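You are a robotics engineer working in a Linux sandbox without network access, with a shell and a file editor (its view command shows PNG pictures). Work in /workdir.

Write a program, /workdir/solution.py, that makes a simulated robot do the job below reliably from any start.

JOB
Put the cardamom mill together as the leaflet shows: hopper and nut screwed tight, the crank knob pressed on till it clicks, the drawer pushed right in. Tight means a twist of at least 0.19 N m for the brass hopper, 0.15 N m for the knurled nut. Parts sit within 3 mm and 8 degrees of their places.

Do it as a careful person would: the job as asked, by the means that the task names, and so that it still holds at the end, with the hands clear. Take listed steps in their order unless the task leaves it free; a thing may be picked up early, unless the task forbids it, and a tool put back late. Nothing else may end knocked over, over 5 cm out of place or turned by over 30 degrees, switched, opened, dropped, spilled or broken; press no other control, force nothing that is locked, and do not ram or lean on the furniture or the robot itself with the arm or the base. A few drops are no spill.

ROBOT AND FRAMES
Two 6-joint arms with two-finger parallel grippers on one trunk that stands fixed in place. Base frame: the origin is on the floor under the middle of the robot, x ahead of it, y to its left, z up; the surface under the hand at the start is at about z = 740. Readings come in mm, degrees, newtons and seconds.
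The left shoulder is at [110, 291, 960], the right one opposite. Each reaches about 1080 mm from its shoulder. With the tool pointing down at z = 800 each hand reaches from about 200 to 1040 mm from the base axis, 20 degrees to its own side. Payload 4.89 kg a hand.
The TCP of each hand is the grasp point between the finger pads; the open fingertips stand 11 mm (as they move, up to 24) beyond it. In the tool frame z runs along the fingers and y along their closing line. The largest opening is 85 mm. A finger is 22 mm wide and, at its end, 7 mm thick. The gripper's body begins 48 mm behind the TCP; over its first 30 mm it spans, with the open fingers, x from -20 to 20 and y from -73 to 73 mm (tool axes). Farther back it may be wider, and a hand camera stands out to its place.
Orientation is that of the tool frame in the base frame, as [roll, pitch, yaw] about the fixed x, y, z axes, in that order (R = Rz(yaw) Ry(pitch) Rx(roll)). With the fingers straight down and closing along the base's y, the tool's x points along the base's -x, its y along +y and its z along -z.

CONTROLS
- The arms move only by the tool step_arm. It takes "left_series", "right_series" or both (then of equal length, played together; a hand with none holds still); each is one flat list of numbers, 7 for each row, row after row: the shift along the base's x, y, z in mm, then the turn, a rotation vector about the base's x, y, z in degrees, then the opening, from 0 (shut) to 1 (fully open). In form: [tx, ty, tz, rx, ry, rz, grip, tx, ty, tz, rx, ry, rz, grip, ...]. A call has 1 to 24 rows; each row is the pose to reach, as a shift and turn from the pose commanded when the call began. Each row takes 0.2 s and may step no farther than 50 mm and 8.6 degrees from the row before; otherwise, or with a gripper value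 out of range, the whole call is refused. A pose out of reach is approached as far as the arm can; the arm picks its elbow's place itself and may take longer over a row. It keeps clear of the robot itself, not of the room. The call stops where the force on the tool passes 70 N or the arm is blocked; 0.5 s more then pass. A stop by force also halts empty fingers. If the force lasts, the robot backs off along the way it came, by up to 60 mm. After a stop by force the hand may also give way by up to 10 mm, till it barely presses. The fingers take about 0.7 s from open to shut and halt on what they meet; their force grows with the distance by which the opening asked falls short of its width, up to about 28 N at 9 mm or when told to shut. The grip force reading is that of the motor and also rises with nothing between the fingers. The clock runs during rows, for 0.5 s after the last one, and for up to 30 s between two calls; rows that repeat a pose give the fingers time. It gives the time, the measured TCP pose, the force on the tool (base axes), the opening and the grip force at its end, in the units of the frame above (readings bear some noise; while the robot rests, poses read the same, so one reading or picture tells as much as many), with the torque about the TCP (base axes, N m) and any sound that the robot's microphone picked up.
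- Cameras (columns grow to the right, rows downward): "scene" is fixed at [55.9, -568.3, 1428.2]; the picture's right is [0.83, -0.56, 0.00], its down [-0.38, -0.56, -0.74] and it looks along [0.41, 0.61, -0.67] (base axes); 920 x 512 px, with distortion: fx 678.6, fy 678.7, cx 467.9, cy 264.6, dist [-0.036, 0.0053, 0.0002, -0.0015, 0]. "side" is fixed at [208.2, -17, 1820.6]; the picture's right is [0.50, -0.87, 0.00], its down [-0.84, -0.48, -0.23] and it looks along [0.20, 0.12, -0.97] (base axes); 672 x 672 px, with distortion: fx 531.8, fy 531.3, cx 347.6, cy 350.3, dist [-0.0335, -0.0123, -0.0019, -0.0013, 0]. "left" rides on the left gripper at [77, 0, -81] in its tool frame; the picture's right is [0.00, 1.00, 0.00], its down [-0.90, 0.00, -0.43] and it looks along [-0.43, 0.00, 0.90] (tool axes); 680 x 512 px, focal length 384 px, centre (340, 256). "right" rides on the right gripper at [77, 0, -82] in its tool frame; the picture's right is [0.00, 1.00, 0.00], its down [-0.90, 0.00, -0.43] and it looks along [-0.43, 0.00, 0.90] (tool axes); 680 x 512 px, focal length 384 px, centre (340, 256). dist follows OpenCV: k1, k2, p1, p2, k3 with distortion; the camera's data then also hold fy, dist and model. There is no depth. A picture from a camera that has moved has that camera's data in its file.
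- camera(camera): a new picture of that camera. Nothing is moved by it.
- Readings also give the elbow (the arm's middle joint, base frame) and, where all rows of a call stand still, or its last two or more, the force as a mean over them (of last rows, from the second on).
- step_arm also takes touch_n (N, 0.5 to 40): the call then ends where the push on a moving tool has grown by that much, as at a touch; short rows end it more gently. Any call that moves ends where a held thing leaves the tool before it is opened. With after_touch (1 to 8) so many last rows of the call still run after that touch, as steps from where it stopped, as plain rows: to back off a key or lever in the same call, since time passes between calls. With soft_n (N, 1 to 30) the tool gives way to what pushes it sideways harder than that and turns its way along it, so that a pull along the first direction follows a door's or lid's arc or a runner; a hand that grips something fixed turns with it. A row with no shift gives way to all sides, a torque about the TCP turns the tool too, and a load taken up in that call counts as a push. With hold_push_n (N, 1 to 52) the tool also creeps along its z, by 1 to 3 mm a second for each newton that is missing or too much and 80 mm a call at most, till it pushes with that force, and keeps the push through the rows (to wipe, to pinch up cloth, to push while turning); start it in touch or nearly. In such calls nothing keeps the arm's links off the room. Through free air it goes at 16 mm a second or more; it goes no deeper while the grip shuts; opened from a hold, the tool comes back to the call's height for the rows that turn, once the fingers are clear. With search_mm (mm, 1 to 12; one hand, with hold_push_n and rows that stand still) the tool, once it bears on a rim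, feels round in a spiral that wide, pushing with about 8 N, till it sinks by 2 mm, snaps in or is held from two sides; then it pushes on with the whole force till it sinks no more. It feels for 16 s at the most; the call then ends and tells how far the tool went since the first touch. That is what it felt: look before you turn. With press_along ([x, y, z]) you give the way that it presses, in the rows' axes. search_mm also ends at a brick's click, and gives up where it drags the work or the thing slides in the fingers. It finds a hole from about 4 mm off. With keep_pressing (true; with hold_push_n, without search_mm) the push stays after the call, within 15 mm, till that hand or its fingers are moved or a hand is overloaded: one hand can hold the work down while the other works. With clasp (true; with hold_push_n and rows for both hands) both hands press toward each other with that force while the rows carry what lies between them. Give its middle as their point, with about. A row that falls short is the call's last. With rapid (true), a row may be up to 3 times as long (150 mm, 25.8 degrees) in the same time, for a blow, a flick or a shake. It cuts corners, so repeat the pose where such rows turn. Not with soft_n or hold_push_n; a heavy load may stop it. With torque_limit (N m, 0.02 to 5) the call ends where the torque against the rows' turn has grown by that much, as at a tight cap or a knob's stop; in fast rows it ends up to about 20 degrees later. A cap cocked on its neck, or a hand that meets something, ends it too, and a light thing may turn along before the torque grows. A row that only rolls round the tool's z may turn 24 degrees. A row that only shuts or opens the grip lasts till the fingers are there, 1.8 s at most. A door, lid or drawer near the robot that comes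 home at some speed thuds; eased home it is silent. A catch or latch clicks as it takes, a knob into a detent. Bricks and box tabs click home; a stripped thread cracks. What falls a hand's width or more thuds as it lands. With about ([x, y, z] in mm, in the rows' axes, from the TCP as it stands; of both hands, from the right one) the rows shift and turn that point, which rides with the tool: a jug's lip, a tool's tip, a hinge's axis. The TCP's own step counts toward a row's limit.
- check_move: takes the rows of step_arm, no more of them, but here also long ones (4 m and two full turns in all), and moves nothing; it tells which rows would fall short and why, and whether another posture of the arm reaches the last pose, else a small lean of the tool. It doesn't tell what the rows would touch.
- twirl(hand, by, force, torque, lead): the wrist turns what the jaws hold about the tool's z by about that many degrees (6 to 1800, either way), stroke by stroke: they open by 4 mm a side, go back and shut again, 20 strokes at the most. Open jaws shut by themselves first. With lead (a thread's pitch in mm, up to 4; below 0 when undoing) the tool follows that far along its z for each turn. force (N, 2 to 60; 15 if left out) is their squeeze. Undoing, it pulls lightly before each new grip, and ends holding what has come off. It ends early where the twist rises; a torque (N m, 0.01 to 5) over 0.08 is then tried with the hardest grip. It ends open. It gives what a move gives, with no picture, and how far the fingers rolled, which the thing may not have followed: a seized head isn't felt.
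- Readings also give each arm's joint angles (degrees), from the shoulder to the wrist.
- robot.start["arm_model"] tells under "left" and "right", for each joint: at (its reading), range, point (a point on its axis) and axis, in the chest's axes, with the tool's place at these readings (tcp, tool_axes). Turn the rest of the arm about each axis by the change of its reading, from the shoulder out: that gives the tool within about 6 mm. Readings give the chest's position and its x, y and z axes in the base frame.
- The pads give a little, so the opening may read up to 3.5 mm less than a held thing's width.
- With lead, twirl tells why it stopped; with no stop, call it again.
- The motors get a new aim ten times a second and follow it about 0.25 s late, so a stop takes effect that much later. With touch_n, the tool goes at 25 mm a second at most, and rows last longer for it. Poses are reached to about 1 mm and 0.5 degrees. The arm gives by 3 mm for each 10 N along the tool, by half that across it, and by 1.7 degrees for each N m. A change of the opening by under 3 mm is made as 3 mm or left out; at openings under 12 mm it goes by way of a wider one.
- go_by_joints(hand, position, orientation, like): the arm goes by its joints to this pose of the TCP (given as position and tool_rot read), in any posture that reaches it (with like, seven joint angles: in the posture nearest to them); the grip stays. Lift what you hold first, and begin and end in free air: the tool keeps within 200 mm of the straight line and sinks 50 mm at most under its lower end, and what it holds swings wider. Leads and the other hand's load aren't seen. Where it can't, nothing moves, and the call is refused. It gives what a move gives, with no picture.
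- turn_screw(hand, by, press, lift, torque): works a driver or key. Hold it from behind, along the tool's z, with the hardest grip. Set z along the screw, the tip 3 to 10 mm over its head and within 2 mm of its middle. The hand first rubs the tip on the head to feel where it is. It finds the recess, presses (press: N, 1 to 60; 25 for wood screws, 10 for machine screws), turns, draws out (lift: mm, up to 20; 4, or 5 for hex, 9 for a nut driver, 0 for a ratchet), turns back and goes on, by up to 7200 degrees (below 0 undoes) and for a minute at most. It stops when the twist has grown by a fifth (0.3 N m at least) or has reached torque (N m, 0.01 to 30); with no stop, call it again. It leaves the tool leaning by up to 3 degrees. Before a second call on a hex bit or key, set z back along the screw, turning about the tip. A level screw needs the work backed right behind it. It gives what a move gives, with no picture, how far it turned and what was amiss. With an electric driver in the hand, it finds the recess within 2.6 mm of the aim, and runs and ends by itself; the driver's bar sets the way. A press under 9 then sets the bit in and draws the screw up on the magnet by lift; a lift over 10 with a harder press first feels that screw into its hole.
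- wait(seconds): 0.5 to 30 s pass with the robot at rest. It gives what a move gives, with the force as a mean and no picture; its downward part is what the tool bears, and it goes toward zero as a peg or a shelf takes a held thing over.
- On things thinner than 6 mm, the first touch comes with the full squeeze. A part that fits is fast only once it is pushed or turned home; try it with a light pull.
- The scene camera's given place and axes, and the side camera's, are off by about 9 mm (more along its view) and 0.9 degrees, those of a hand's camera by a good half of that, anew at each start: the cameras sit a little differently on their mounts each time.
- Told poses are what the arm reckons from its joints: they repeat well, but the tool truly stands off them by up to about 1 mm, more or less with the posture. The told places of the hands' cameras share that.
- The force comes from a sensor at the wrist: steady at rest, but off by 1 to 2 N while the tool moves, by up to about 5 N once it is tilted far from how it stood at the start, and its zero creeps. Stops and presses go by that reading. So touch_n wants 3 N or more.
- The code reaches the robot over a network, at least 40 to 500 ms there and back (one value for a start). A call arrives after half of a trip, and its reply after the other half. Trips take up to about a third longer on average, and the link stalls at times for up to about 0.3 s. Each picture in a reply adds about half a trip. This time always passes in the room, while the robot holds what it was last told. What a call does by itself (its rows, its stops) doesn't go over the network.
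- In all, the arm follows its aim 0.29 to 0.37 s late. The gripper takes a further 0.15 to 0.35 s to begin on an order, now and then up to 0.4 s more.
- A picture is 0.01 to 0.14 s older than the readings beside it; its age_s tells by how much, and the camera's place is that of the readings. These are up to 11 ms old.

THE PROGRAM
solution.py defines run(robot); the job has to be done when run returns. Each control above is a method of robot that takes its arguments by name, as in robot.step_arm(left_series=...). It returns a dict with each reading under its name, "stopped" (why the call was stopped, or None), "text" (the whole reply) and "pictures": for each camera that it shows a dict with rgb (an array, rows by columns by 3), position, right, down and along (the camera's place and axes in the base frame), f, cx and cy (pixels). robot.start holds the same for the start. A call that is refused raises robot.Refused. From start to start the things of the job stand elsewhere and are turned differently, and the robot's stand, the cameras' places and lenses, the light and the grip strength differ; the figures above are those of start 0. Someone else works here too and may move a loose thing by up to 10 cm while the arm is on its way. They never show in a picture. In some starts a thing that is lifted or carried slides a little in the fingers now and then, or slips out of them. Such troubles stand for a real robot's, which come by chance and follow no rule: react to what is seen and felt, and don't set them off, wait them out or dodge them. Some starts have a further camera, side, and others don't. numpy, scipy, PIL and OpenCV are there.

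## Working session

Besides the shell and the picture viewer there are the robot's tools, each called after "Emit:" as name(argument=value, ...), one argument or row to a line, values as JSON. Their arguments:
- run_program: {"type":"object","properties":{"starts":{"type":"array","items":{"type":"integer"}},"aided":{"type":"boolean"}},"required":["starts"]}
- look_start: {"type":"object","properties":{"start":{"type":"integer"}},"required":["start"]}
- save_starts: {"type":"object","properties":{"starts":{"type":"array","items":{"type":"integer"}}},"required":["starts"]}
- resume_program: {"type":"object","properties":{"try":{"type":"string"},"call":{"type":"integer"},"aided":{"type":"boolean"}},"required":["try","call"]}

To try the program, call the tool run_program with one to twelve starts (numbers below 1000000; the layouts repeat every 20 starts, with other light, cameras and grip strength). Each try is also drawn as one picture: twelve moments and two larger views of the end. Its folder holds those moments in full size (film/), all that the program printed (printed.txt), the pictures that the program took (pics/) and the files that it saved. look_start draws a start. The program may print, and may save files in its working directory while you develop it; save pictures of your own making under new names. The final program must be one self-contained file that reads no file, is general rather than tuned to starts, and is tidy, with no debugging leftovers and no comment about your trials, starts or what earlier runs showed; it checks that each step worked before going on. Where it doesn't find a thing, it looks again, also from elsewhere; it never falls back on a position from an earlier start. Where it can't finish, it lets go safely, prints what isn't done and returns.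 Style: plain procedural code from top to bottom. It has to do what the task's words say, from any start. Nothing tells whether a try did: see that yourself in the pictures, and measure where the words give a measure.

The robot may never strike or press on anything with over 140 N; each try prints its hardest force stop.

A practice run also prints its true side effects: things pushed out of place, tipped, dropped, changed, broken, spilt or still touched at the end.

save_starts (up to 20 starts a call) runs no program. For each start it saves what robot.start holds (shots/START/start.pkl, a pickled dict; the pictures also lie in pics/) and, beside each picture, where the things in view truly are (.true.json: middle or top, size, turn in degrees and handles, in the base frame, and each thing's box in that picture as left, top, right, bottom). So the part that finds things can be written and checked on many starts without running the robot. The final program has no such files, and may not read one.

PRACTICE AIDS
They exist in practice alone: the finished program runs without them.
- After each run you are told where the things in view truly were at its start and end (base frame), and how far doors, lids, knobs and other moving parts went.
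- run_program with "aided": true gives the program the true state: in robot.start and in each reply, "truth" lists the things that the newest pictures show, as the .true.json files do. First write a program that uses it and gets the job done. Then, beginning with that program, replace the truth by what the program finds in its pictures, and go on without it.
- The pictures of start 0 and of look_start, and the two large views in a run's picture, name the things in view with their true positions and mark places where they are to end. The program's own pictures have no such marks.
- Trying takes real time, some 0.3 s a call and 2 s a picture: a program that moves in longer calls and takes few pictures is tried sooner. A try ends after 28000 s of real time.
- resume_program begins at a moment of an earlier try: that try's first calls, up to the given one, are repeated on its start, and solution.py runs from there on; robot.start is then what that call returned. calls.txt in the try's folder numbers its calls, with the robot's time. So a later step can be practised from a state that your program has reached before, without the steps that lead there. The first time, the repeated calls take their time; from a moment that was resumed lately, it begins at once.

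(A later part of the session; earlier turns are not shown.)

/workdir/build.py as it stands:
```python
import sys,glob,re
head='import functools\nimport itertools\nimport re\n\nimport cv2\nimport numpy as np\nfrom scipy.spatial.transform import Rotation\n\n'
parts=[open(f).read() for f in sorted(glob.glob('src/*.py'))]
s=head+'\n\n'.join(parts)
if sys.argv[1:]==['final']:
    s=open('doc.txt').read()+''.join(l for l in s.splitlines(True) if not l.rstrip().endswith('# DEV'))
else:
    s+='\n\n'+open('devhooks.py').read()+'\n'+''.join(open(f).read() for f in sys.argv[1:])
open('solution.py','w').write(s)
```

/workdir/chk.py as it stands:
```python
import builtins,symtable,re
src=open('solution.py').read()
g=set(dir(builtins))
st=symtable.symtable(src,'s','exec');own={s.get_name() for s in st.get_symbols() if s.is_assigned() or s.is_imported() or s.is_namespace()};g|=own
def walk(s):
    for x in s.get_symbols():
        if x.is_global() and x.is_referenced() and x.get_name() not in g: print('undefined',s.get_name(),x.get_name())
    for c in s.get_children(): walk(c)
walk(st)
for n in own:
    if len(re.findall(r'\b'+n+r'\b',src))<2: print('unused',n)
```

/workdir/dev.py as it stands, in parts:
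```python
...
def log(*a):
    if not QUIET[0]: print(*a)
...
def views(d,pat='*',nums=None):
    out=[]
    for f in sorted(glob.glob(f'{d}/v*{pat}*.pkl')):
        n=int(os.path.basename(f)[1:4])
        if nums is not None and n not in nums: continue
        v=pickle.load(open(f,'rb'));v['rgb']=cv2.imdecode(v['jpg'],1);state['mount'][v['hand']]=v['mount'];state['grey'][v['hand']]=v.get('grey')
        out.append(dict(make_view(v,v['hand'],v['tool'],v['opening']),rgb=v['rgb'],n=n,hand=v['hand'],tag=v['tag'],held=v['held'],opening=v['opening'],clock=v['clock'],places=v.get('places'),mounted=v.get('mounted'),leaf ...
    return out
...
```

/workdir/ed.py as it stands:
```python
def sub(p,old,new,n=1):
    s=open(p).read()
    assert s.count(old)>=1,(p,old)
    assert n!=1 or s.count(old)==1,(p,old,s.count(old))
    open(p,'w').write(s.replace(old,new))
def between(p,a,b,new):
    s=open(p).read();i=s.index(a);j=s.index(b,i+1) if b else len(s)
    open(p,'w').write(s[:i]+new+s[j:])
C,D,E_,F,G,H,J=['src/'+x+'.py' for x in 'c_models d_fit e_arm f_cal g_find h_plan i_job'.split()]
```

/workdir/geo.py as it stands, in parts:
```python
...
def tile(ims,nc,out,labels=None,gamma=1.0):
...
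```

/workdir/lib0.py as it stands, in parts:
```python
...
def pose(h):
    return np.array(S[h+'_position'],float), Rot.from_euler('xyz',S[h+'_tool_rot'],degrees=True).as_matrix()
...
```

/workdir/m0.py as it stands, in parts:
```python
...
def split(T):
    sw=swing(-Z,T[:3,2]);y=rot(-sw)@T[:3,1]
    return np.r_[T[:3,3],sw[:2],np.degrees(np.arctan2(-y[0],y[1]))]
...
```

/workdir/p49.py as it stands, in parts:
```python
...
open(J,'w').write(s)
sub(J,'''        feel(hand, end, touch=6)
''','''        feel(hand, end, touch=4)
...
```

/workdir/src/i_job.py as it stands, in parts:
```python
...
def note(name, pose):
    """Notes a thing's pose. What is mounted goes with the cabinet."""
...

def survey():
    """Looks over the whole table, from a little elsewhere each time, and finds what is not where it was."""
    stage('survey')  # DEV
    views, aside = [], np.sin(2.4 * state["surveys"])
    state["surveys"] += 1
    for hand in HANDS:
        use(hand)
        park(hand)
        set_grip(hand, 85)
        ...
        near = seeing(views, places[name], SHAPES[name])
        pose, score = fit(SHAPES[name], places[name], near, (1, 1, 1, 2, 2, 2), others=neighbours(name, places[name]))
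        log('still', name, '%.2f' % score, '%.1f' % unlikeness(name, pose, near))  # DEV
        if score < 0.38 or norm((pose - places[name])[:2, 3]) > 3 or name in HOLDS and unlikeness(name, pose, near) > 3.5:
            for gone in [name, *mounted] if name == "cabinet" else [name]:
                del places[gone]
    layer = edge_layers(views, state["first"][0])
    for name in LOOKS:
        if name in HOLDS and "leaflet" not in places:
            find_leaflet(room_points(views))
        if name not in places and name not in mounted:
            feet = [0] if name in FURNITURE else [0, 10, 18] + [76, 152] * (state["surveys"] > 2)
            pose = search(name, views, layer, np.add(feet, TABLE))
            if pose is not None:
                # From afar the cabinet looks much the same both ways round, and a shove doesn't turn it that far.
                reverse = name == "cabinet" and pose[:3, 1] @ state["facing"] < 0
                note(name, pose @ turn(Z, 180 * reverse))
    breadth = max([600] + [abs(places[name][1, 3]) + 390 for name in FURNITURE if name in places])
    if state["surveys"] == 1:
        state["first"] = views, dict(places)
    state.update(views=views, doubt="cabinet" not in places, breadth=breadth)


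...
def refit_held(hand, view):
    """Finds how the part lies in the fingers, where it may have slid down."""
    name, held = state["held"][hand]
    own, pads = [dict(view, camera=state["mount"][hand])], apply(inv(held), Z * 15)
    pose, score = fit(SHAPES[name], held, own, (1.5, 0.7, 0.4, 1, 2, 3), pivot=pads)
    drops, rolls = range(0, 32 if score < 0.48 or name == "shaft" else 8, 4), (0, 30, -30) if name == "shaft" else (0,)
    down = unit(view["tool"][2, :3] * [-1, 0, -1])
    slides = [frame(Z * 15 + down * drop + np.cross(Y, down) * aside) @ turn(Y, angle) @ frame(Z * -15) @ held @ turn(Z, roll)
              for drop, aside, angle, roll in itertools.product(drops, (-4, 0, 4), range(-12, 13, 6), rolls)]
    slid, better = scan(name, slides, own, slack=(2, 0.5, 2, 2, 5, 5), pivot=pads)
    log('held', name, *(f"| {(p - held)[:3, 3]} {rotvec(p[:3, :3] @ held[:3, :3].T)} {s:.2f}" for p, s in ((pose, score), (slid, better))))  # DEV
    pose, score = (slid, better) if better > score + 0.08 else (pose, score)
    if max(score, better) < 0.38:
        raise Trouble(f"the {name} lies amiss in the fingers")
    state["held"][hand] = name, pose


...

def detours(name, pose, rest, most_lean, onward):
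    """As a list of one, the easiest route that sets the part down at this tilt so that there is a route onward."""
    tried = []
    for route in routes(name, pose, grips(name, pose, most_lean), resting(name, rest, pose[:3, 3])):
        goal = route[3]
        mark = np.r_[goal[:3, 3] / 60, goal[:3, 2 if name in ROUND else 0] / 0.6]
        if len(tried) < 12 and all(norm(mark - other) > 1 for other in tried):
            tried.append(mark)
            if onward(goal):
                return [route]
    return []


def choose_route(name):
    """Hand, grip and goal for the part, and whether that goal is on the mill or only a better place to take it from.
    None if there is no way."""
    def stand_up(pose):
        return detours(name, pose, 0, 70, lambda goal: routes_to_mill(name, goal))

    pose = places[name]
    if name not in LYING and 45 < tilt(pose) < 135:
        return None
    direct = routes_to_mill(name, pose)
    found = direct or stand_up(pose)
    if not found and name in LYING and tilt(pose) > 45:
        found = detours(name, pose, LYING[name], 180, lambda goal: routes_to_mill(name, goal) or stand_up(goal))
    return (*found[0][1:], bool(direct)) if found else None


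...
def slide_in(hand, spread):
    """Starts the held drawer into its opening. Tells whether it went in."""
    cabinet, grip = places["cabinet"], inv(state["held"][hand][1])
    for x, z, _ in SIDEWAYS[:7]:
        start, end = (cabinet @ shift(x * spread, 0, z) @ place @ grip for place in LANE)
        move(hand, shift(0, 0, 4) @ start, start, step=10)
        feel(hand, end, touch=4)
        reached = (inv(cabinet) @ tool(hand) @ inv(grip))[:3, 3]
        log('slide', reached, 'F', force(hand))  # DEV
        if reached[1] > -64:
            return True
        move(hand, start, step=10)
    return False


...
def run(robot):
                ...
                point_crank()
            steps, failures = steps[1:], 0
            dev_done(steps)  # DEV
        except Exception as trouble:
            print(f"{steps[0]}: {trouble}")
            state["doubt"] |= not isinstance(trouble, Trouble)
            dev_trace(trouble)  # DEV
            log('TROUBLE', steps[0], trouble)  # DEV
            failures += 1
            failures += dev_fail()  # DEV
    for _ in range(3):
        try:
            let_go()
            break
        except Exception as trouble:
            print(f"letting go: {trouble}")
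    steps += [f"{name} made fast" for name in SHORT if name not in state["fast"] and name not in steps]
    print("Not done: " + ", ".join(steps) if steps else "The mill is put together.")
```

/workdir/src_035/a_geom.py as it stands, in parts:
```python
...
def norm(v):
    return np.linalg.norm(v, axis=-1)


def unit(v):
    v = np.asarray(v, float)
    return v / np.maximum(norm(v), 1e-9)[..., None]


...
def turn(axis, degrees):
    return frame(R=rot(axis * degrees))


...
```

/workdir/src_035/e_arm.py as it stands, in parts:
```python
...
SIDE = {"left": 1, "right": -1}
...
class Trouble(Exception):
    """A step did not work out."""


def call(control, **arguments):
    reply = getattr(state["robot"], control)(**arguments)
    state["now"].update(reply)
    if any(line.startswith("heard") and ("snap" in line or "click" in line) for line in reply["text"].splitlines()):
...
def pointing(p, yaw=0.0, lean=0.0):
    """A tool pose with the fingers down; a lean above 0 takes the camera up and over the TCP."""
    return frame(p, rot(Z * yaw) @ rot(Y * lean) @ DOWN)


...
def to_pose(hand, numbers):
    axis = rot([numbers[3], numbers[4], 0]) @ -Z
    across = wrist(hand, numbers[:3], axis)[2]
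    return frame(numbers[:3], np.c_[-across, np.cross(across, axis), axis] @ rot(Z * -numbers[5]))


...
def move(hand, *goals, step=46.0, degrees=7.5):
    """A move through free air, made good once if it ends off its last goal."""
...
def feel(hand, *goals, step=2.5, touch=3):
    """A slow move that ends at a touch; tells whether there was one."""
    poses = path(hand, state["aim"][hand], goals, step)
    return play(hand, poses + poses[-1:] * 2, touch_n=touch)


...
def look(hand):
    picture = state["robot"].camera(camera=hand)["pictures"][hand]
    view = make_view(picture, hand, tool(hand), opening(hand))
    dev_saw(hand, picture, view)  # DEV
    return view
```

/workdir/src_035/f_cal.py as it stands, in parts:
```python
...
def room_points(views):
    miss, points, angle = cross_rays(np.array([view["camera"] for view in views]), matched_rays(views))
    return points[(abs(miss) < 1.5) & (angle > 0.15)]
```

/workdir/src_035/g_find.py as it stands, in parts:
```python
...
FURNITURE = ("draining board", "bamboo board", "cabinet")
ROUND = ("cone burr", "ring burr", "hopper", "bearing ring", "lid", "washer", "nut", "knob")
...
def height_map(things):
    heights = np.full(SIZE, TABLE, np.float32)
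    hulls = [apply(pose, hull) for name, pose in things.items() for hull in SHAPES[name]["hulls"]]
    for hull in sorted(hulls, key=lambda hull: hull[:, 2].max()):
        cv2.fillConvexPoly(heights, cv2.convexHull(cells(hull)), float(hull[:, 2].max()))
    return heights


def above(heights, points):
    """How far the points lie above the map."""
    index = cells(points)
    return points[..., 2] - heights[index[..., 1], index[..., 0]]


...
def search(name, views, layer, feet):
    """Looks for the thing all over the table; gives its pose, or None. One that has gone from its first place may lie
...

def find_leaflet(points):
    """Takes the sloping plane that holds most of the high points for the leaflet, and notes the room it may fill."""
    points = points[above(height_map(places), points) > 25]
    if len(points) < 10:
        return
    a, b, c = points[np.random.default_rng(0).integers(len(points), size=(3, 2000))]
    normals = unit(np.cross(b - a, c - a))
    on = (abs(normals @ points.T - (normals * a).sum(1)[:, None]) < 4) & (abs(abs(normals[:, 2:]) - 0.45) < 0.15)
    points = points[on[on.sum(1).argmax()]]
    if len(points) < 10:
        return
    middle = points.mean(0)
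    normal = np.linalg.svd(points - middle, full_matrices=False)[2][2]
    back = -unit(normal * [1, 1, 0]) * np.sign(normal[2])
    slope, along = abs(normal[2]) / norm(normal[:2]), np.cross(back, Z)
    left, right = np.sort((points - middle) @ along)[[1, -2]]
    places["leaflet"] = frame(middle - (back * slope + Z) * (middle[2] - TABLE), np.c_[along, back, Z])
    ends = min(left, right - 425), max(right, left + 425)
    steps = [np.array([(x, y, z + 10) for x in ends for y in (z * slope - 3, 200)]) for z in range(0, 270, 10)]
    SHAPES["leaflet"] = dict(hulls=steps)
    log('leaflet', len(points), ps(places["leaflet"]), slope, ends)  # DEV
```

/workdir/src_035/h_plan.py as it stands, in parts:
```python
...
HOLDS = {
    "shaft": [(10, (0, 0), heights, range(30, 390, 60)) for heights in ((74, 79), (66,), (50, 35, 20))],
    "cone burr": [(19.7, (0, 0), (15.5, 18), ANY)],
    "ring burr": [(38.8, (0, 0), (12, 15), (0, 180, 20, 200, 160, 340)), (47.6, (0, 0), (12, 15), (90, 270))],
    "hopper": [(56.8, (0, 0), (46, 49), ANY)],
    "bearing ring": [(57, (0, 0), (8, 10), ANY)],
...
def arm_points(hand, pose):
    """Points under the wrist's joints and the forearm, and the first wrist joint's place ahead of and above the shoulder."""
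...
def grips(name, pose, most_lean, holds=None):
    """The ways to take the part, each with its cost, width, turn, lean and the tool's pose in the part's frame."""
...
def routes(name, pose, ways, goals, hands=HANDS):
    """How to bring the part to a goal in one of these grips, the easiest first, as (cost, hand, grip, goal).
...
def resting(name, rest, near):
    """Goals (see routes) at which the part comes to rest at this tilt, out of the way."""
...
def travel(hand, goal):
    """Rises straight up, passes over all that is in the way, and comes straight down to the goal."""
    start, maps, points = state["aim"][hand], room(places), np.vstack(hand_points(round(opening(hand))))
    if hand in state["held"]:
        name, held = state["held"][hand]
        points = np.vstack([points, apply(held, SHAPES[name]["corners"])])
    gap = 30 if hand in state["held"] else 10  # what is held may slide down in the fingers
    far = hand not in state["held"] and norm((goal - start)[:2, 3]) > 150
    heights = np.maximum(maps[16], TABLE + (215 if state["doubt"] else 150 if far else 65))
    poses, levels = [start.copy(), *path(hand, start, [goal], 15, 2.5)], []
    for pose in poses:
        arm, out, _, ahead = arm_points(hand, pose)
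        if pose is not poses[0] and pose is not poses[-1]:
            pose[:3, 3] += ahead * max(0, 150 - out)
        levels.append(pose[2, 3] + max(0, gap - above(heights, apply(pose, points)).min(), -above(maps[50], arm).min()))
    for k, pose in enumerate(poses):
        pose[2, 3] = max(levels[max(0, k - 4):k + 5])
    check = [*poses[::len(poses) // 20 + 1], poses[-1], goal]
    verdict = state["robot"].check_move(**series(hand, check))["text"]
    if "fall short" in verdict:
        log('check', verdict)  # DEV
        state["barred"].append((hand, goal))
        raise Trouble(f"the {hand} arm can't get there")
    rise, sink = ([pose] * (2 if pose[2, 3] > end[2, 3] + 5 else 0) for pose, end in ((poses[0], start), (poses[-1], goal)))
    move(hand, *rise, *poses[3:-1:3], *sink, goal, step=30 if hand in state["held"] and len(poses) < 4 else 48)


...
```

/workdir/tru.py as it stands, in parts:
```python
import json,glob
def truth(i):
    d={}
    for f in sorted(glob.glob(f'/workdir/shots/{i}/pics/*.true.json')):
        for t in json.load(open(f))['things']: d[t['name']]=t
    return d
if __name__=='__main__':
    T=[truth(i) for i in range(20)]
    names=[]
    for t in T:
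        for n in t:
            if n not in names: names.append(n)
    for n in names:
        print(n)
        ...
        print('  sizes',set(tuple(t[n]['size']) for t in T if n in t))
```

```bash
cd /workdir && cat > t36.py <<'E'
from dev import *
for i in range(20):
    T=truth(i);L=T.get('leaflet');C=T['mill cabinet']
    import json
    print(i,None if L is None else (np.array(L['centre']),round(L['yaw']),L.get('size')),np.array(C['centre'][:2]),[np.array(T[n]['centre'][:2]) for n in ('draining board','bamboo board') if n in T])
V=views('runs/035_start179',nums=range(1,13))
tile([cv2.resize(v['rgb'],(400,301)) for v in V],4,'/tmp/o.png')
E
python3 t36.py
```

```text
0 (array([721.,  98., 873.]), -83, [420.0, 193.0, 265.0]) [482.  92.] [array([ 405., -125.]), array([405., 335.])]
1 (array([718., 124., 873.]), -101, [420.0, 193.0, 265.0]) [484.  44.] [array([ 405., -175.]), array([396., 281.])]
2 (array([787.,  45., 873.]), -89, [420.0, 193.0, 265.0]) [535.  24.] [array([ 438., -184.]), array([455., 285.])]
3 None [677. -21.] [array([ 605., -225.]), array([608., 233.])]
4 (array([742.,  -5., 873.]), -96, [420.0, 193.0, 265.0]) [493.  -4.] [array([ 405., -225.])]
5 (array([758., -38., 873.]), -91, [420.0, 193.0, 265.0]) [533. -39.] [array([ 455., -275.]), array([452., 187.])]
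6 (array([806., -32., 873.]), -90, [420.0, 193.0, 265.0]) [604. -51.] [array([ 505., -225.]), array([495., 232.])]
7 (array([845., -83., 873.]), -71, [420.0, 193.0, 265.0]) [570.   8.] [array([ 505., -225.]), array([479., 240.])]
8 (array([742.,  45., 873.]), -95, [420.0, 193.0, 265.0]) [522.  62.] [array([ 405., -125.]), array([405., 335.])]
9 (array([855., -22., 873.]), -82, [420.0, 193.0, 265.0]) [598.  -5.] [array([ 505., -225.]), array([505., 235.])]
10 (array([754.,  69., 873.]), -83, [420.0, 193.0, 265.0]) [515.  33.] [array([ 419., -177.]), array([405., 285.])]
11 (array([709.,  22., 873.]), -96, [420.0, 193.0, 265.0]) [475. -41.] [array([ 405., -275.]), array([405., 185.])]
12 None [725.   7.] [array([ 605., -225.]), array([603., 234.])]
13 (array([838., 138., 873.]), -88, [420.0, 193.0, 265.0]) [618.  28.] [array([ 505., -175.]), array([506., 270.])]
14 (array([739., -55., 873.]), -89, [420.0, 193.0, 265.0]) [511.   4.] [array([ 455., -225.]), array([456., 224.])]
15 (array([798.,  63., 873.]), -97, [420.0, 193.0, 265.0]) [504.  84.] [array([ 459., -136.]), array([455., 335.])]
16 (array([ 801., -167.,  873.]), -82, [420.0, 193.0, 265.0]) [ 538. -111.] [array([ 455., -325.]), array([455., 135.])]
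17 (array([754., -78., 873.]), -81, [420.0, 193.0, 265.0]) [488. -53.] [array([ 394., -285.]), array([405., 185.])]
18 (array([ 734., -152.,  873.]), -84, [420.0, 193.0, 265.0]) [449. -59.] [array([ 405., -275.]), array([405., 185.])]
19 None [759. -30.] [array([ 731., -225.]), array([695., 232.])]
```

View /tmp/o.png

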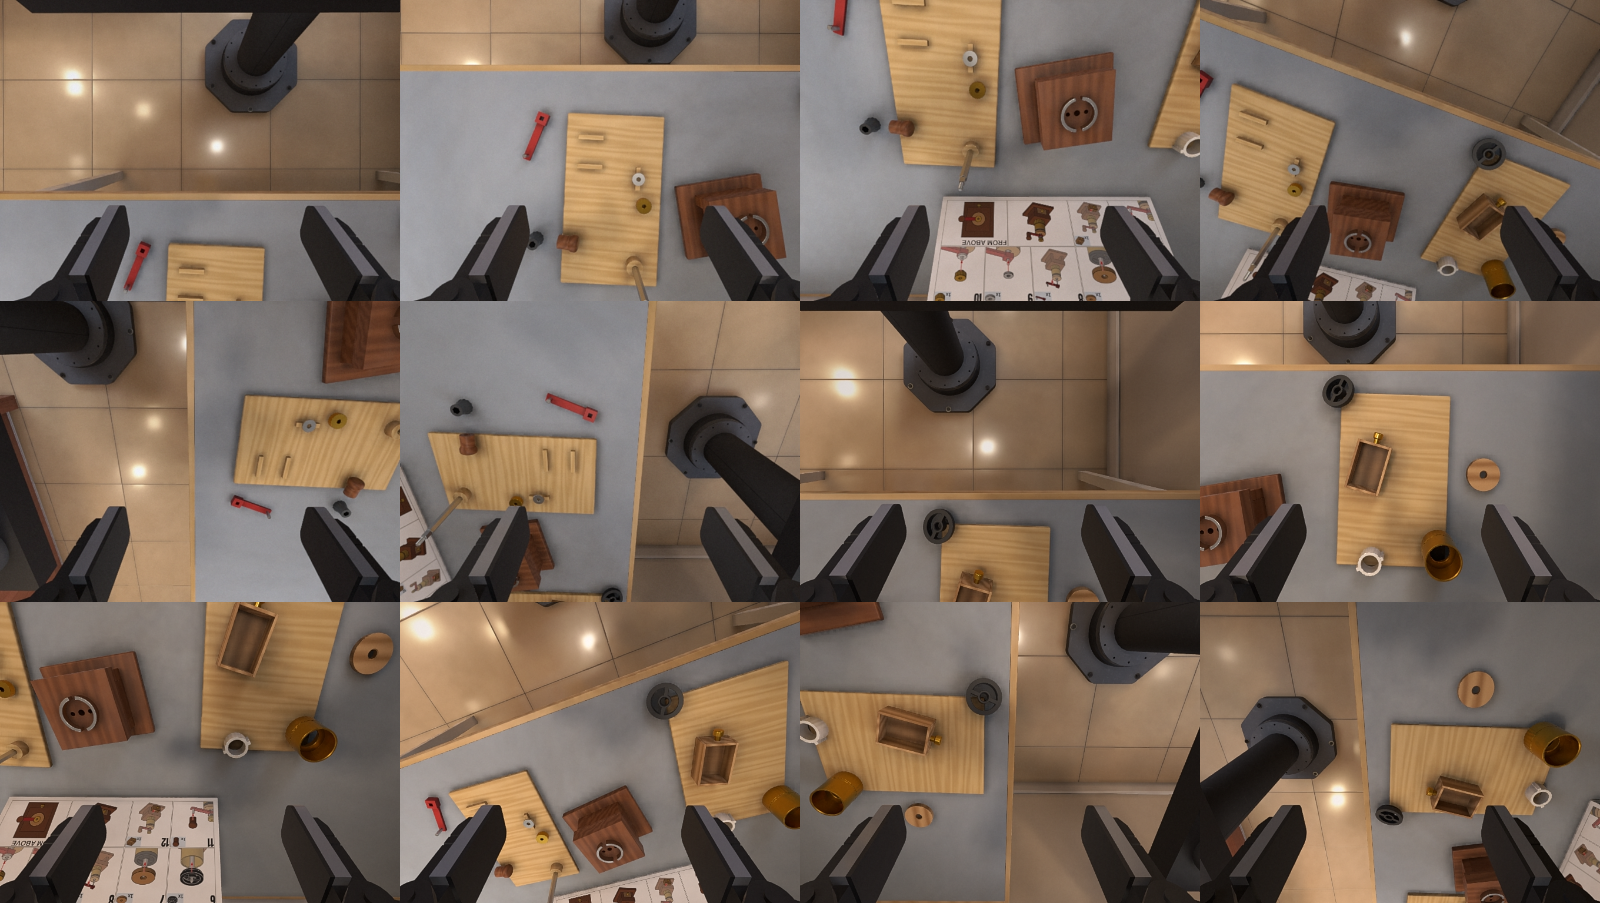

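```bash
cd /workdir && grep -H "\] check " runs/02[789]*/log.txt runs/03*/log.txt | sed 's/short by.*//' | cut -c6-170 | awk '{k=$1; sub(/:.*/,"",k); s=$0; sub(/.*\(row [0-9]+: /,"",s); n[k" "s]++} END{for(k in n) print n[k], k}' | sort -k2; cat > t37.py <<'E'
from dev import *
rows=[]
for f in glob.glob('runs/03[2-5]*/log.txt')+glob.glob('runs/029*/log.txt'):
    for l in open(f):
        m=re.search(r'route ([a-z ]+) (left|right) \w+ pick \[(.*?)\] place \[(.*?)\]',l)
        if m:
            for k in (3,4):
                T=to_pose(m[2],np.array(m[k].split(),float));pts=arm_points(m[2],T)[0]
                rows.append((norm(pts[0,:2]-[60,-420*SIDE[m[2]]]),-SIDE[m[2]]*T[1,3],m[1],m[2],f[5:17],k))
rows.sort()
for r in rows[:14]: print(r)
E
python3 t37.py; grep -c . runs/035*/log.txt; python3 sumlog.py runs/035_start1{80,81,85,86,89,91,92,98} | cut -c1-200 | head -60
```

```text
1 027_start20/log.txt the arm would meet the other arm; 
4 028_start48/log.txt the arm would meet the other arm; 
1 029_start77/log.txt the arm would meet the other arm; 
4 030_start96/log.txt the arm would meet the robot's body; 
1 031_start134/log.txt the arm would meet the robot's body; 
8 035_start175/log.txt the arm would meet the other arm; 
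(np.float64(238.12718314968225), np.float64(326.99), 'knob', 'left', '029_start77/', 3)
(np.float64(239.99750092343393), np.float64(326.68), 'knob', 'left', '034_start177', 3)
(np.float64(250.05539039654641), np.float64(434.43), 'drawer', 'right', '029_start75/', 3)
(np.float64(269.23958976935455), np.float64(343.73), 'bearing ring', 'right', '032_start148', 3)
(np.float64(269.24267005923485), np.float64(344.2), 'bearing ring', 'right', '033_start148', 3)
(np.float64(271.0058865564826), np.float64(343.67), 'bearing ring', 'right', '034_start168', 3)
(np.float64(277.6085390368343), np.float64(238.22), 'drawer', 'right', '029_start70/', 3)
(np.float64(278.45770181307154), np.float64(238.22), 'drawer', 'right', '034_start170', 3)
(np.float64(358.20810601087567), np.float64(118.37), 'drawer', 'right', '035_start185', 3)
(np.float64(363.22667220604046), np.float64(118.27), 'drawer', 'right', '032_start145', 3)
(np.float64(379.2335658739138), np.float64(175.27), 'drawer', 'right', '034_start177', 3)
(np.float64(380.96648856413356), np.float64(175.37), 'drawer', 'right', '029_start77/', 3)
(np.float64(400.8374342098256), np.float64(164.47), 'drawer', 'right', '029_start71/', 3)
(np.float64(400.8569518102578), np.float64(164.51), 'drawer', 'right', '033_start151', 3)
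runs/035_start175/log.txt:294
runs/035_start179/log.txt:292
runs/035_start180/log.txt:238
runs/035_start181/log.txt:249
runs/035_start185/log.txt:281
runs/035_start186/log.txt:248
runs/035_start189/log.txt:292
runs/035_start191/log.txt:263
runs/035_start192/log.txt:304
runs/035_start198/log.txt:294
##### runs/035_start180 [923 v88 c245] crank

  <survey 0> 
  54 v12 cabinet: 
  97 v14 shaft: c.59 L c.60 h.57/.58 z56.2 far0.6(.61) 
  141 v20 cone: c.69 R c.68 h.43/.69 z102.4 far0.9(.67) 
  192 v26 ring: c.71 L c.69 h.60/.63 z76.8 far0.4(.75) 
  246 v32 hopper: c.73 L c.65 h.64/.64 z82.4 far0.9(.64) 
  350 v38 bearing: c.60 L c.66 h.67/.68 z128.6 far1.3(.62) 
  396 v44 lid: c.72 L c.69 h.69/.72 z143.1 far1.0(.73) 
  435 v50 crank: c.77 R c.78 h.75/.83 z162.2 far2.5(.71) 
  476 v56 washer: c.76 R c.72 h.79/.79 z186.4 >176.6 far2.2(.76) 
  513 v62 nut: c.71 R c.68 h.67/.66 z182.7 far1.2(.65) 
  738 v69 knob: c.87 R c.83 h.71/.78 z182.1 >167.4 {step_arm None ['heard: snap']} far0.3(.66) 
  802 v75 crank: off-177.7 [-141.89 2.88] off0.4 [-0.35 -0.54] 
  838 v80 drawer: c.65 L c.65 h.64/.65 y-85.81 y-84.37 y-88.97 y-51.99 far0.9(.55) 
  918 v86 crank: off0.4 [ 0.01 -0.5 ]
##### runs/035_start181 [1118 v92 c263] cran

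  <survey 0> 
  64 v12 cabinet: 
  110 v14 shaft: c.63 R c.65 h.51/.51 z56.4 far1.5(.57) 
  161 v20 cone: c.60 R c.61 h.38/.59 z100.9 far1.3(.69) 
  218 v26 ring: c.69 L c.69 h.61/.63 z76.6 far0.2(.76) 
  282 v32 hopper: c.78 L c.75 h.74/.74 z82.5 far0.7(.74) 
  393 v38 bearing: c.70 L c.76 h.68/.68 z133.2 >128.7 far1.2(.69) 
  450 v44 lid: c.81 L c.79 h.75/.75 z142.8 far1.1(.87) 
  500 v50 crank: c.66 R c.70 h.73/.74 z160.8 far1.1(.59) 
  556 v56 washer: c.71 R c.64 h.69/.68 z175.5 far3.1(.58) 
  603 v62 nut: c.61 R c.66 h.61/.63 z181.9 far1.3(.64) 
  851 v69 knob: c.75 R c.83 h.86/.87 z167.6 {step_arm None ['heard: snap']} far0.3(.73) 
  928 v75 crank: off84.8 [-63.54 -71.33] off-0.0 [1.15 0.05] 
  963 v80 drawer: c.71 L c.80 h.69/.69 y-85.14 y-86.62 y-89.98 y-95.15 y-89.8 y-81.44 y-90.32 h.68/.69 y-51.96 far0.3(.62) 
  1079 v87 crank: off1.0 [ 0.93 -1.21] off-0.1 [1.3 0.09]
##### runs/035_start185 [1006 v93 c315] cran

  <survey 0> 
  52 v12 cabinet: 
  102 v14 shaft: c.64 R c.56 h.68/.69 z55.7 far0.0(.74) 
  152 v20 cone: c.63 R c.64 h.69/.69 z101.8 far0.0(.62) 
  200 v26 ring: c.72 L c.80 h.62/.75 z76.5 far-0.1(.65) 
  250 v32 hopper: c.74 L c.80 h.75/.75 z82.9 far0.7(.76) 
  353 v38 bearing: c.73 L c.72 h.72/.73 z128.6 far0.8(.72) 
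  397 v44 lid: c.77 L c.85 h.75/.75 z143.0 far0.9(.85) 
  437 v50 crank: c.74 R c.75 h.72/.75 z161.3 far1.9(.66) 
  478 v56 washer: c.70 R c.74 h.69/.70 z174.6 far1.3(.74) 
  515 v62 nut: c.61 R c.61 h.62/.63 z182.7 far0.6(.61) 
  729 v69 knob: c.83 R c.84 h.72/.83 z185.6 >185.2 z185.4 >185.3 z184.9 >185.1 z184.8 >184.6 z185.0 >184.8 z184.7 >184.8 z184.9 >184.6 z185.1 >184.9 z184.8 >184.5 z184.4 >184.4 h.83/.85 z185.1 >184.9 
  845 v76 crank: off-150.0 [-132.53 36.1 ] off-0.0 [0.23 0. ] 
  877 v81 drawer: c.58 R c.64 h.67/.66 y-82.68 y-84.49 y-87.34 y-85.08 y-87.62 y-90.33 y-89.93 h.68/.68 y-82.4 y-84.61 y-95.09 y-51.66 far0.4(.53) 
  980 v88 crank: off-1.5 [0.94 1.89] off-0.7 [1.51 0.86]
##### runs/035_start186 [955 v91 c257] crank

  <survey 0> 
  54 v12 cabinet: 
  99 v14 shaft: c.61 R c.60 h.72/.73 z75.6 >56.7 far0.2(.60) 
  147 v20 cone: c.59 R c.63 h.63/.63 z102.3 far0.7(.65) 
  194 v26 ring: c.65 L c.73 h.58/.61 z86.2 >85.5 z85.9 >85.5 z88.3 >86.6 >86.7 z77.5 far0.6(.75) 
  258 v32 hopper: c.81 L c.80 h.73/.73 z83.5 far1.4(.73) 
  363 v38 bearing: c.72 L c.76 h.70/.70 z128.9 far1.6(.66) 
```

```bash
cd /workdir && python3 sumlog.py runs/035_start1{86,89,91,92,98} | cut -c1-260 | grep -v "^$" | grep "####\|>\|TROUBLE\|{\|y-.*y-\|survey" | tail -42; grep -n "knob put" -A36 runs/035_start185/log.txt | cut -c1-190 | grep -v "6 z"; grep -h "slide" runs/034*/log.txt | cut -c1-80
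```

```text
##### runs/035_start186 [955 v91 c257] crank
  <survey 0> 
  99 v14 shaft: c.61 R c.60 h.72/.73 z75.6 >56.7 far0.2(.60) 
  194 v26 ring: c.65 L c.73 h.58/.61 z86.2 >85.5 z85.9 >85.5 z88.3 >86.6 >86.7 z77.5 far0.6(.75) 
  761 v69 knob: c.82 R c.84 h.66/.70 z181.3 >167.7 {step_arm None ['heard: snap']} far0.6(.74) 
##### runs/035_start189 [1252 v124 c311] cra
  <survey 0> 
  <survey 244> 
  365 v47 hopper: c.79 L c.78 {step_arm stopped in row 5 (left hand): the held thing left the tool; the commanded pose is now the measured one []} 
  <survey 396> 
  771 v92 nut: c.64 R c.70 h.65/.68 z183.6 >183.6 z183.4 far2.7(.60) 
  1006 v99 knob: c.82 R c.91 h.73/.82 z169.0 {step_arm None ['heard: snap']} far-0.1(.79) 
  1164 v116 drawer: c.76 R c.76 h.71/.71 y-89.44 y-90.84 y-93.68 y-51.85 far0.5(.59) 
##### runs/035_start191 [1110 v109 c273] cra
  <survey 0> 
  112 v14 shaft: c.61 R c.62 h.66/.67 z75.5 >56.3 far0.3(.72) 
  576 v62 nut: c.70 R c.70 {step_arm stopped in row 5 (right hand): the held thing left the tool; the commanded pose is now the measured one []} 
  <survey 600> 
  896 v84 knob: c.87 R c.91 h.60/.72 z184.7 >170.3 {step_arm None ['heard: snap']} far2.1(.78) 
##### runs/035_start192 [1105 v104 c338] cra
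  <survey 0> 
  97 v14 shaft: c.70 R c.60 h.70/.70 z76.2 >56.4 far0.4(.60) 
  353 v38 bearing: c.70 L c.75 h.66/.67 z133.3 >132.6 z132.7 >131.9 z131.6 >131.8 z131.4 >127.9 far0.9(.65) 
  757 v69 knob: c.80 R c.82 h.84/.86 z184.3 >183.9 z184.0 >183.9 z184.2 >184.1 z184.0 >183.9 z183.8 >184.0 z184.0 >183.7 z183.9 >183.8 z183.8 >183.8 z183.7 >183.6 z183.9 >183.7 h.84/.86 z184.3 >184.1 z183.7 >183.7 z181.6 >167.1 {step_arm None ['heard: snap']} 
  947 v87 drawer: c.62 L c.67 h.76/.76 y-84.78 y-87.83 y-90.98 y-84.2 y-72.51 y-52.21 far0.8(.63) 
##### runs/035_start198 [1152 v124 c315] cra
  <survey 0> 
  278 v35 hopper: c.78 L c.76 {step_arm stopped in row 5 (left hand): the held thing left the tool; the commanded pose is now the measured one []} 
  <survey 307> 
  353 v50 hopper: c.78 L c.79 {step_arm stopped in row 5 (left hand): the held thing left the tool; the commanded pose is now the measured one []} 
  <survey 387> 
  984 v105 knob: c.86 R c.89 h.76/.89 z184.8 >184.5 z184.4 >183.7 z185.4 >185.2 z169.8 {step_arm None ['heard: snap']} far0.7(.84) 
190:[748 v72 c180] == knob put cpu 105
191-[755 v73 c182] held knob | [ 0.15 -0.14 -0.28] [ 0.01 -0.25 -0.71] 0.72 | [ 3.56 -0.32  3.83] [ 0.53 12.47 -0.78] 0.83
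192-[755 v73 c182] kept/swept | [-64.67  31.74 182.36] 0.62 | [-64.98  31.63 182.  ] 0.63
193-[755 v73 c182] crank [ -1.61   0.44 160.07] yaw 153.5 tilt [-0.99  0.24] heading 82.6 0.62
194-[760 v73 c184] peck knob [0. 0. 0.] 3 z 185.6 goal 168.6 F [-0.7  2.9  2.3] lat [ 0.13 -0.06]
196-[764 v73 c187] peck knob [1. 0. 0.] 3 z 185.4 goal 168.6 F [-0.7  0.8  1.3] lat [ 0.23 -0.36]
198-[768 v73 c190] peck knob [-1.  0.  0.] 3 z 184.9 goal 168.6 F [-0.5  1.   0.2] lat [-0.17  0.84]
200-[772 v73 c193] peck knob [0. 1. 0.] 3 z 184.8 goal 168.6 F [-1.3  1.   0.9] lat [-0.07 -0.36]
202-[776 v73 c196] peck knob [ 0. -1.  0.] 3 z 185.0 goal 168.6 F [-0.6  0.9  0.8] lat [-0.17  0.04]
204-[781 v73 c199] peck knob [1. 1. 0.] 3 z 184.7 goal 168.6 F [-0.8  0.9  0.4] lat [0.23 0.24]
206-[785 v73 c202] peck knob [-1. -1.  0.] 3 z 184.9 goal 168.6 F [-0.9  1.1  0.9] lat [-0.77 -0.36]
208-[789 v73 c205] peck knob [ 1. -1.  0.] 3 z 185.1 goal 168.6 F [-0.3  0.5  0.7] lat [-0.27  0.24]
210-[794 v73 c208] peck knob [-1.  1.  0.] 3 z 184.8 goal 168.6 F [-0.7  0.5  0.4] lat [ 0.03 -0.46]
212-[798 v73 c211] peck knob [0. 0. 0.] 3 z 184.4 goal 168.6 F [-0.2  1.7  0.6] lat [0.23 0.44]
214-[803 v74 c214] held knob | [ 0.04 -0.07 -0.16] [ 0.02 -0.09  0.12] 0.83 | [-0.17 -0.01 -0.71] [ 0.01 -1.22 -0.08] 0.85
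215-[803 v74 c214] kept/swept | [-64.75  32.02 182.36] 0.18 | [-63.45  35.81 181.63] 0.60
216-[803 v74 c214] crank [ -1.92   1.28 159.87] yaw 150.7 tilt [-1.19  0.79] heading 79.8 0.60
217-[807 v74 c216] peck knob [0. 0. 0.] 3 z 185.1 goal 167.9 F [-0.7  1.   1.3] lat [0.28 0.22]
219-[811 v74 c219] peck knob [2. 0. 0.] 3 z 185.3 goal 167.9 F [-0.6  0.4  1.3] lat [ 0.28 -0.78]
221-[815 v74 c222] peck knob [-2.  0.  0.] 3 z 184.8 goal 167.9 F [-0.2  1.6  1.4] lat [0.38 0.82]
223-[819 v74 c225] peck knob [0. 2. 0.] 3 z 182.2 goal 167.9 F [-0.2  1.  -0.9] lat [-0.32  0.22]
225-[823 v74 c227] == knob press cpu 106
226-[838 v74 c235]    call step_arm None ['heard: snap']
[907 v87 c235] slide [  0.41 -52.35  14.24] F [-0.6  0.8  3.4]
[1088 v93 c298] slide [ -0.39 -52.71  14.49] F [-0.5 -1.5  2.7]
[1040 v93 c259] slide [ -0.58 -60.18  14.91] F [-0.7  0.6  1.2]
[1209 v108 c270] slide [ -0.13 -51.93  14.38] F [-0.5  1.2  4.5]
[1159 v110 c300] slide [ -0.48 -54.59  14.88] F [-0.7 -1.   0.4]
[960 v90 c240] slide [  0.07 -55.16  14.79] F [ 0.8 -0.2 -0.2]
[1030 v105 c255] slide [ -0.29 -51.82  14.26] F [-0.3  0.4 -0.4]
[1306 v150 c360] slide [  0.44 -51.42  14.33] F [ 0.5 -0.2 -0.3]
[1112 v114 c275] slide [  1.16 -86.71  11.95] F [ 2.   1.5 -1.4]
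[1118 v114 c278] slide [  0.89 -69.03  13.46] F [ 1.4 -0.4 -2.1]
[1125 v114 c281] slide [ -1.08 -67.09  13.46] F [ 1.5 -0.6 -2.6]
[1133 v114 c284] slide [  0.63 -56.52  14.91] F [ 1.7 -0.9 -2. ]
```

```bash
cd /workdir && cat > p51.py <<'E'
from ed import *
sub(J,'feel(hand, end, touch=4)','feel(hand, end, touch=6)')
sub(J,'''    drops, rolls = range(0, 32 if score < 0.48 or name == "shaft" else 8, 4), (0, 30, -30) if name == "shaft" else (0,)
''','''    drops = range(0, 32 if score < 0.48 or name == "shaft" else 8, 4)
    rolls = {"shaft": (0, 30, -30), "cone burr": (0, 18, -18)}.get(name, (0,))
''')
between(J,'def detours(','def choose_route','''def detours(name, pose, rest, most_lean, onward):
    """Routes that set the part down at this tilt so that there is a route onward, the easiest in all first."""
    tried, found = [], []
    for cost, hand, grip, goal in routes(name, pose, grips(name, pose, most_lean), resting(name, rest, pose[:3, 3])):
        mark = np.r_[goal[:3, 3] / 60, goal[:3, 2 if name in ROUND else 0] / 0.6]
        if all(norm(mark - other) > 1 for other in tried):
            tried.append(mark)
            found += [(cost + route[0], hand, grip, goal) for route in onward(goal)[:1]]
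            if len(tried) == 12 or found and found[-1][0] < cost + 4:
                break
    return sorted(found, key=lambda route: route[0])


''')
sub(E_,'''    """A step did not work out."""
''','''    """A step did not work out."""


class OutOfReach(Trouble):
    """A move was not begun, as the arm would not have got there."""
''')
sub(H,'''raise Trouble(f"the {hand} arm can't get there")''','''raise OutOfReach(f"the {hand} arm can't get there")''')
sub(J,'''            failures += 1
''','''            failures += 0.2 if isinstance(trouble, OutOfReach) else 1
''')
sub(J,'''            find_leaflet(room_points(views))
''','''            find_leaflet(room_points(views + views_ahead()))
''')
sub(J,'''def survey():''','''def views_ahead():
    """Views of the back of the table."""
    views = []
    for y in (160, 70, -20):
        travel("left", pointing([740, y, 1070], 0, -15))
        views.append(look("left"))
    return views


def survey():''')
between(G,'def find_leaflet','    middle = points.mean(0)','''def find_leaflet(points):
    """Takes the plane that slopes away from the robot and holds most of the high points for the leaflet,
    and notes the room it may fill."""
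    points = points[above(height_map(places), points) > 25]
    if len(points) < 30:
        return
    a, b, c = points[np.random.default_rng(0).integers(len(points), size=(3, 2000))]
    normals = unit(np.cross(b - a, c - a))
    sloping = (abs(abs(normals[:, 2:]) - 0.45) < 0.15) & (normals[:, :1] * np.sign(normals[:, 2:]) < -0.55)
    on = (abs(normals @ points.T - (normals * a).sum(1)[:, None]) < 4) & sloping
    points = points[on[on.sum(1).argmax()]]
    if len(points) < 30:
        return
''')
E
python3 p51.py && python3 build.py && python3 chk.py
export OMP_NUM_THREADS=1 OPENBLAS_NUM_THREADS=1
(python3 t9.py 2 3 4  > /tmp/a.txt 2>&1 &) ; python3 t9.py 14 15 18 > /tmp/b.txt 2>&1; sleep 10; cat /tmp/a.txt /tmp/b.txt | cut -c1-330; cat devhooks.py | head -70
```

```text
unused run
unused json
unused os
2:  | shaf r 0/0 | cone r STAGE 48/50 c0.6 | cone r 0/0 f26 | ring l 30/30 | hopp l 15/0 | bear l 1/0 | lid l 0/0 | cran r 9/0 | wash r 3/0 | nut r 4/0 | knob r 0/0 fork +++ | draw l 10/10 push right 10 15s
3: SHIFT [-0. 40.  0.] yaw -12.0 tilt [ | shaf r 0/0 | cone r 0/0 f26 | ring l 30/30 | hopp l 1/0 | bear l 1/0 | lid l 1/0 | cran r 21/20 c1.0 | wash r 1/0 | nut r 0/0 | knob r STAGE 44/70 | knob r 0/0 fork +++ | draw l STAGE 0/0 | draw r 10/10 push right 10 18s
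4:  | shaf r 0/0 | cone r 2/0 f26 | ring l 15/30 | hopp l 1/0 | bear l 0/0 | lid l 1/0 | cran r 10/10 c1.0 | wash r 2/0 | nut r 2/0 | knob r STAGE 42/70 | knob r 0/0 fork +++ | draw l 10/10 push left 10 15s
14:  | shaf r 0/0 | cone r STAGE 39/60 c0.6 | cone r 0/0 f26 | ring l 17/30 | hopp l 1/0 | bear l 0/0 | lid l 0/0 | cran r 1/0 c1.0 | wash r 4/0 | nut r 1/0 | knob r 0/0 fork +++ | draw l 0/0 push left 10 13s
15:  | shaf l 0/0 | cone r 1/0 f26 | ring l 30/30 | hopp l 0/0 | bear l 1/0 | lid l 8/10 | cran r 3/0 | wash r 2/0 | nut r 2/0 | knob r 1/0 fork +++ | draw l STAGE 20/20 | draw l 0/0 push left 10 13s
18:  | shaf r 0/0 | cone r STAGE 47/50 c1.45 | cone r 0/0 f26 | ring r 16/30 | hopp l 0/0 | bear l 0/0 | lid l 18/0 | cran r 0/0 | wash r 1/0 | nut r 4/0 | knob r STAGE 11/70 | knob r 0/0 fork +++ | draw r 10/10 push right 10 18s
import pickle, time, os, json
np.set_printoptions(precision=2,suppress=True,linewidth=250)
DEVN=[0,0,0];DEVT=time.process_time()
def dev_saw(hand,picture,view):
    DEVN[0]+=1;view['n']=DEVN[0]
    d=dict(f=picture['f'],cx=picture['cx'],cy=picture['cy'],jpg=cv2.imencode('.png',picture['rgb'])[1],tool=view['tool'],hand=hand,opening=opening(hand),mount=state['mount'][hand],held=dict(state['held']),clock=state['now']['clock'],tag=state.get('tag'),grey=state['grey'].get(hand),places=dict(places),mounted=dict(mounted),leaflet=SHAPES.get('leaflet'))
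    pickle.dump(d,open(f'v{DEVN[0]:03d}_{hand}_{state.get("tag")}.pkl','wb'))
def log(*a):
    with open('log.txt','a') as f: print('[%.0f v%d c%d]'%(state['now']['clock'],DEVN[0],DEVN[1]),*a,file=f)
def stage(t): state['tag']=t.replace(' ','_');log('==',t,'cpu %.0f'%(time.process_time()-DEVT))
def ps(T): return f"{T[:3,3]} yaw {heading(T[:3,0]):.1f} tilt {T[:2,2]*57.3}"
def dev_call(control,arguments,reply):
    DEVN[1]+=1
    extra=[l[:200] for l in reply['text'].split('\n') if l and not l.startswith(('clock','left_','right_','chest','right joints','left joints','stopped','fingers rolled','strokes','the commanded pose now','hardest press','stops so far'))]
    s=reply['stopped']
    if extra or (s and 'changed by as much as was asked' not in s): log('   call',control,s,extra)
def dev_steps(steps): return steps
def dev_done(steps): pass
def dev_fail():
    DEVN[2]+=1
    return 12*(DEVN[2]>=MAXFAIL)
MAXFAIL=22
def dev_trace(e):
    import traceback
    if not isinstance(e,Trouble): log('TROUBLE CRASH',traceback.format_exc().replace('\n',' // '))
```

```bash
cd /workdir && cat > p52.py <<'E'
from ed import *
sub(J,'''        if name in HOLDS and "leaflet" not in places:
            find_leaflet(room_points(views + views_ahead()))
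''','')
sub(J,'''                note(name, pose @ turn(Z, 180 * reverse))
''','''                note(name, pose @ turn(Z, 180 * reverse))
        if name == FURNITURE[-1] and "leaflet" not in places:
            find_leaflet(room_points(views + views_ahead()))
''')
sub(J,'travel("left", pointing([740, y, 1070], 0, -15))','move("left", pointing([740, y, 1070], 0, -15))')
E
python3 p52.py && python3 build.py && python3 chk.py && sed -n 14,58p src/i_job.py && cp -r src src_036
```

```text
unused os
unused json
unused run


def views_ahead():
    """Views of the back of the table."""
    views = []
    for y in (160, 70, -20):
        move("left", pointing([740, y, 1070], 0, -15))
        views.append(look("left"))
    return views


def survey():
    """Looks over the whole table, from a little elsewhere each time, and finds what is not where it was."""
    stage('survey')  # DEV
    views, aside = [], np.sin(2.4 * state["surveys"])
    state["surveys"] += 1
    for hand in HANDS:
        use(hand)
        park(hand)
        set_grip(hand, 85)
        for x, y, yaw, lean in SURVEY:
            move(hand, pointing([x, (y + 30 * aside) * SIDE[hand], 1045], (yaw + 12 * aside) * SIDE[hand], lean))
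            views.append(look(hand))
        if hand not in state["grey"]:
            calibrate(hand, views[-len(SURVEY):])
    for name in [name for name in places if name in LOOKS and name not in mounted]:
        near = seeing(views, places[name], SHAPES[name])
        pose, score = fit(SHAPES[name], places[name], near, (1, 1, 1, 2, 2, 2), others=neighbours(name, places[name]))
        log('still', name, '%.2f' % score, '%.1f' % unlikeness(name, pose, near))  # DEV
        if score < 0.38 or norm((pose - places[name])[:2, 3]) > 3 or name in HOLDS and unlikeness(name, pose, near) > 3.5:
            for gone in [name, *mounted] if name == "cabinet" else [name]:
                del places[gone]
    layer = edge_layers(views, state["first"][0])
    for name in LOOKS:
        if name not in places and name not in mounted:
            feet = [0] if name in FURNITURE else [0, 10, 18] + [76, 152] * (state["surveys"] > 2)
            pose = search(name, views, layer, np.add(feet, TABLE))
            if pose is not None:
                # From afar the cabinet looks much the same both ways round, and a shove doesn't turn it that far.
                reverse = name == "cabinet" and pose[:3, 1] @ state["facing"] < 0
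                note(name, pose @ turn(Z, 180 * reverse))
        if name == FURNITURE[-1] and "leaflet" not in places:
            find_leaflet(room_points(views + views_ahead()))
    breadth = max([600] + [abs(places[name][1, 3]) + 390 for name in FURNITURE if name in places])
    if state["surveys"] == 1:
```

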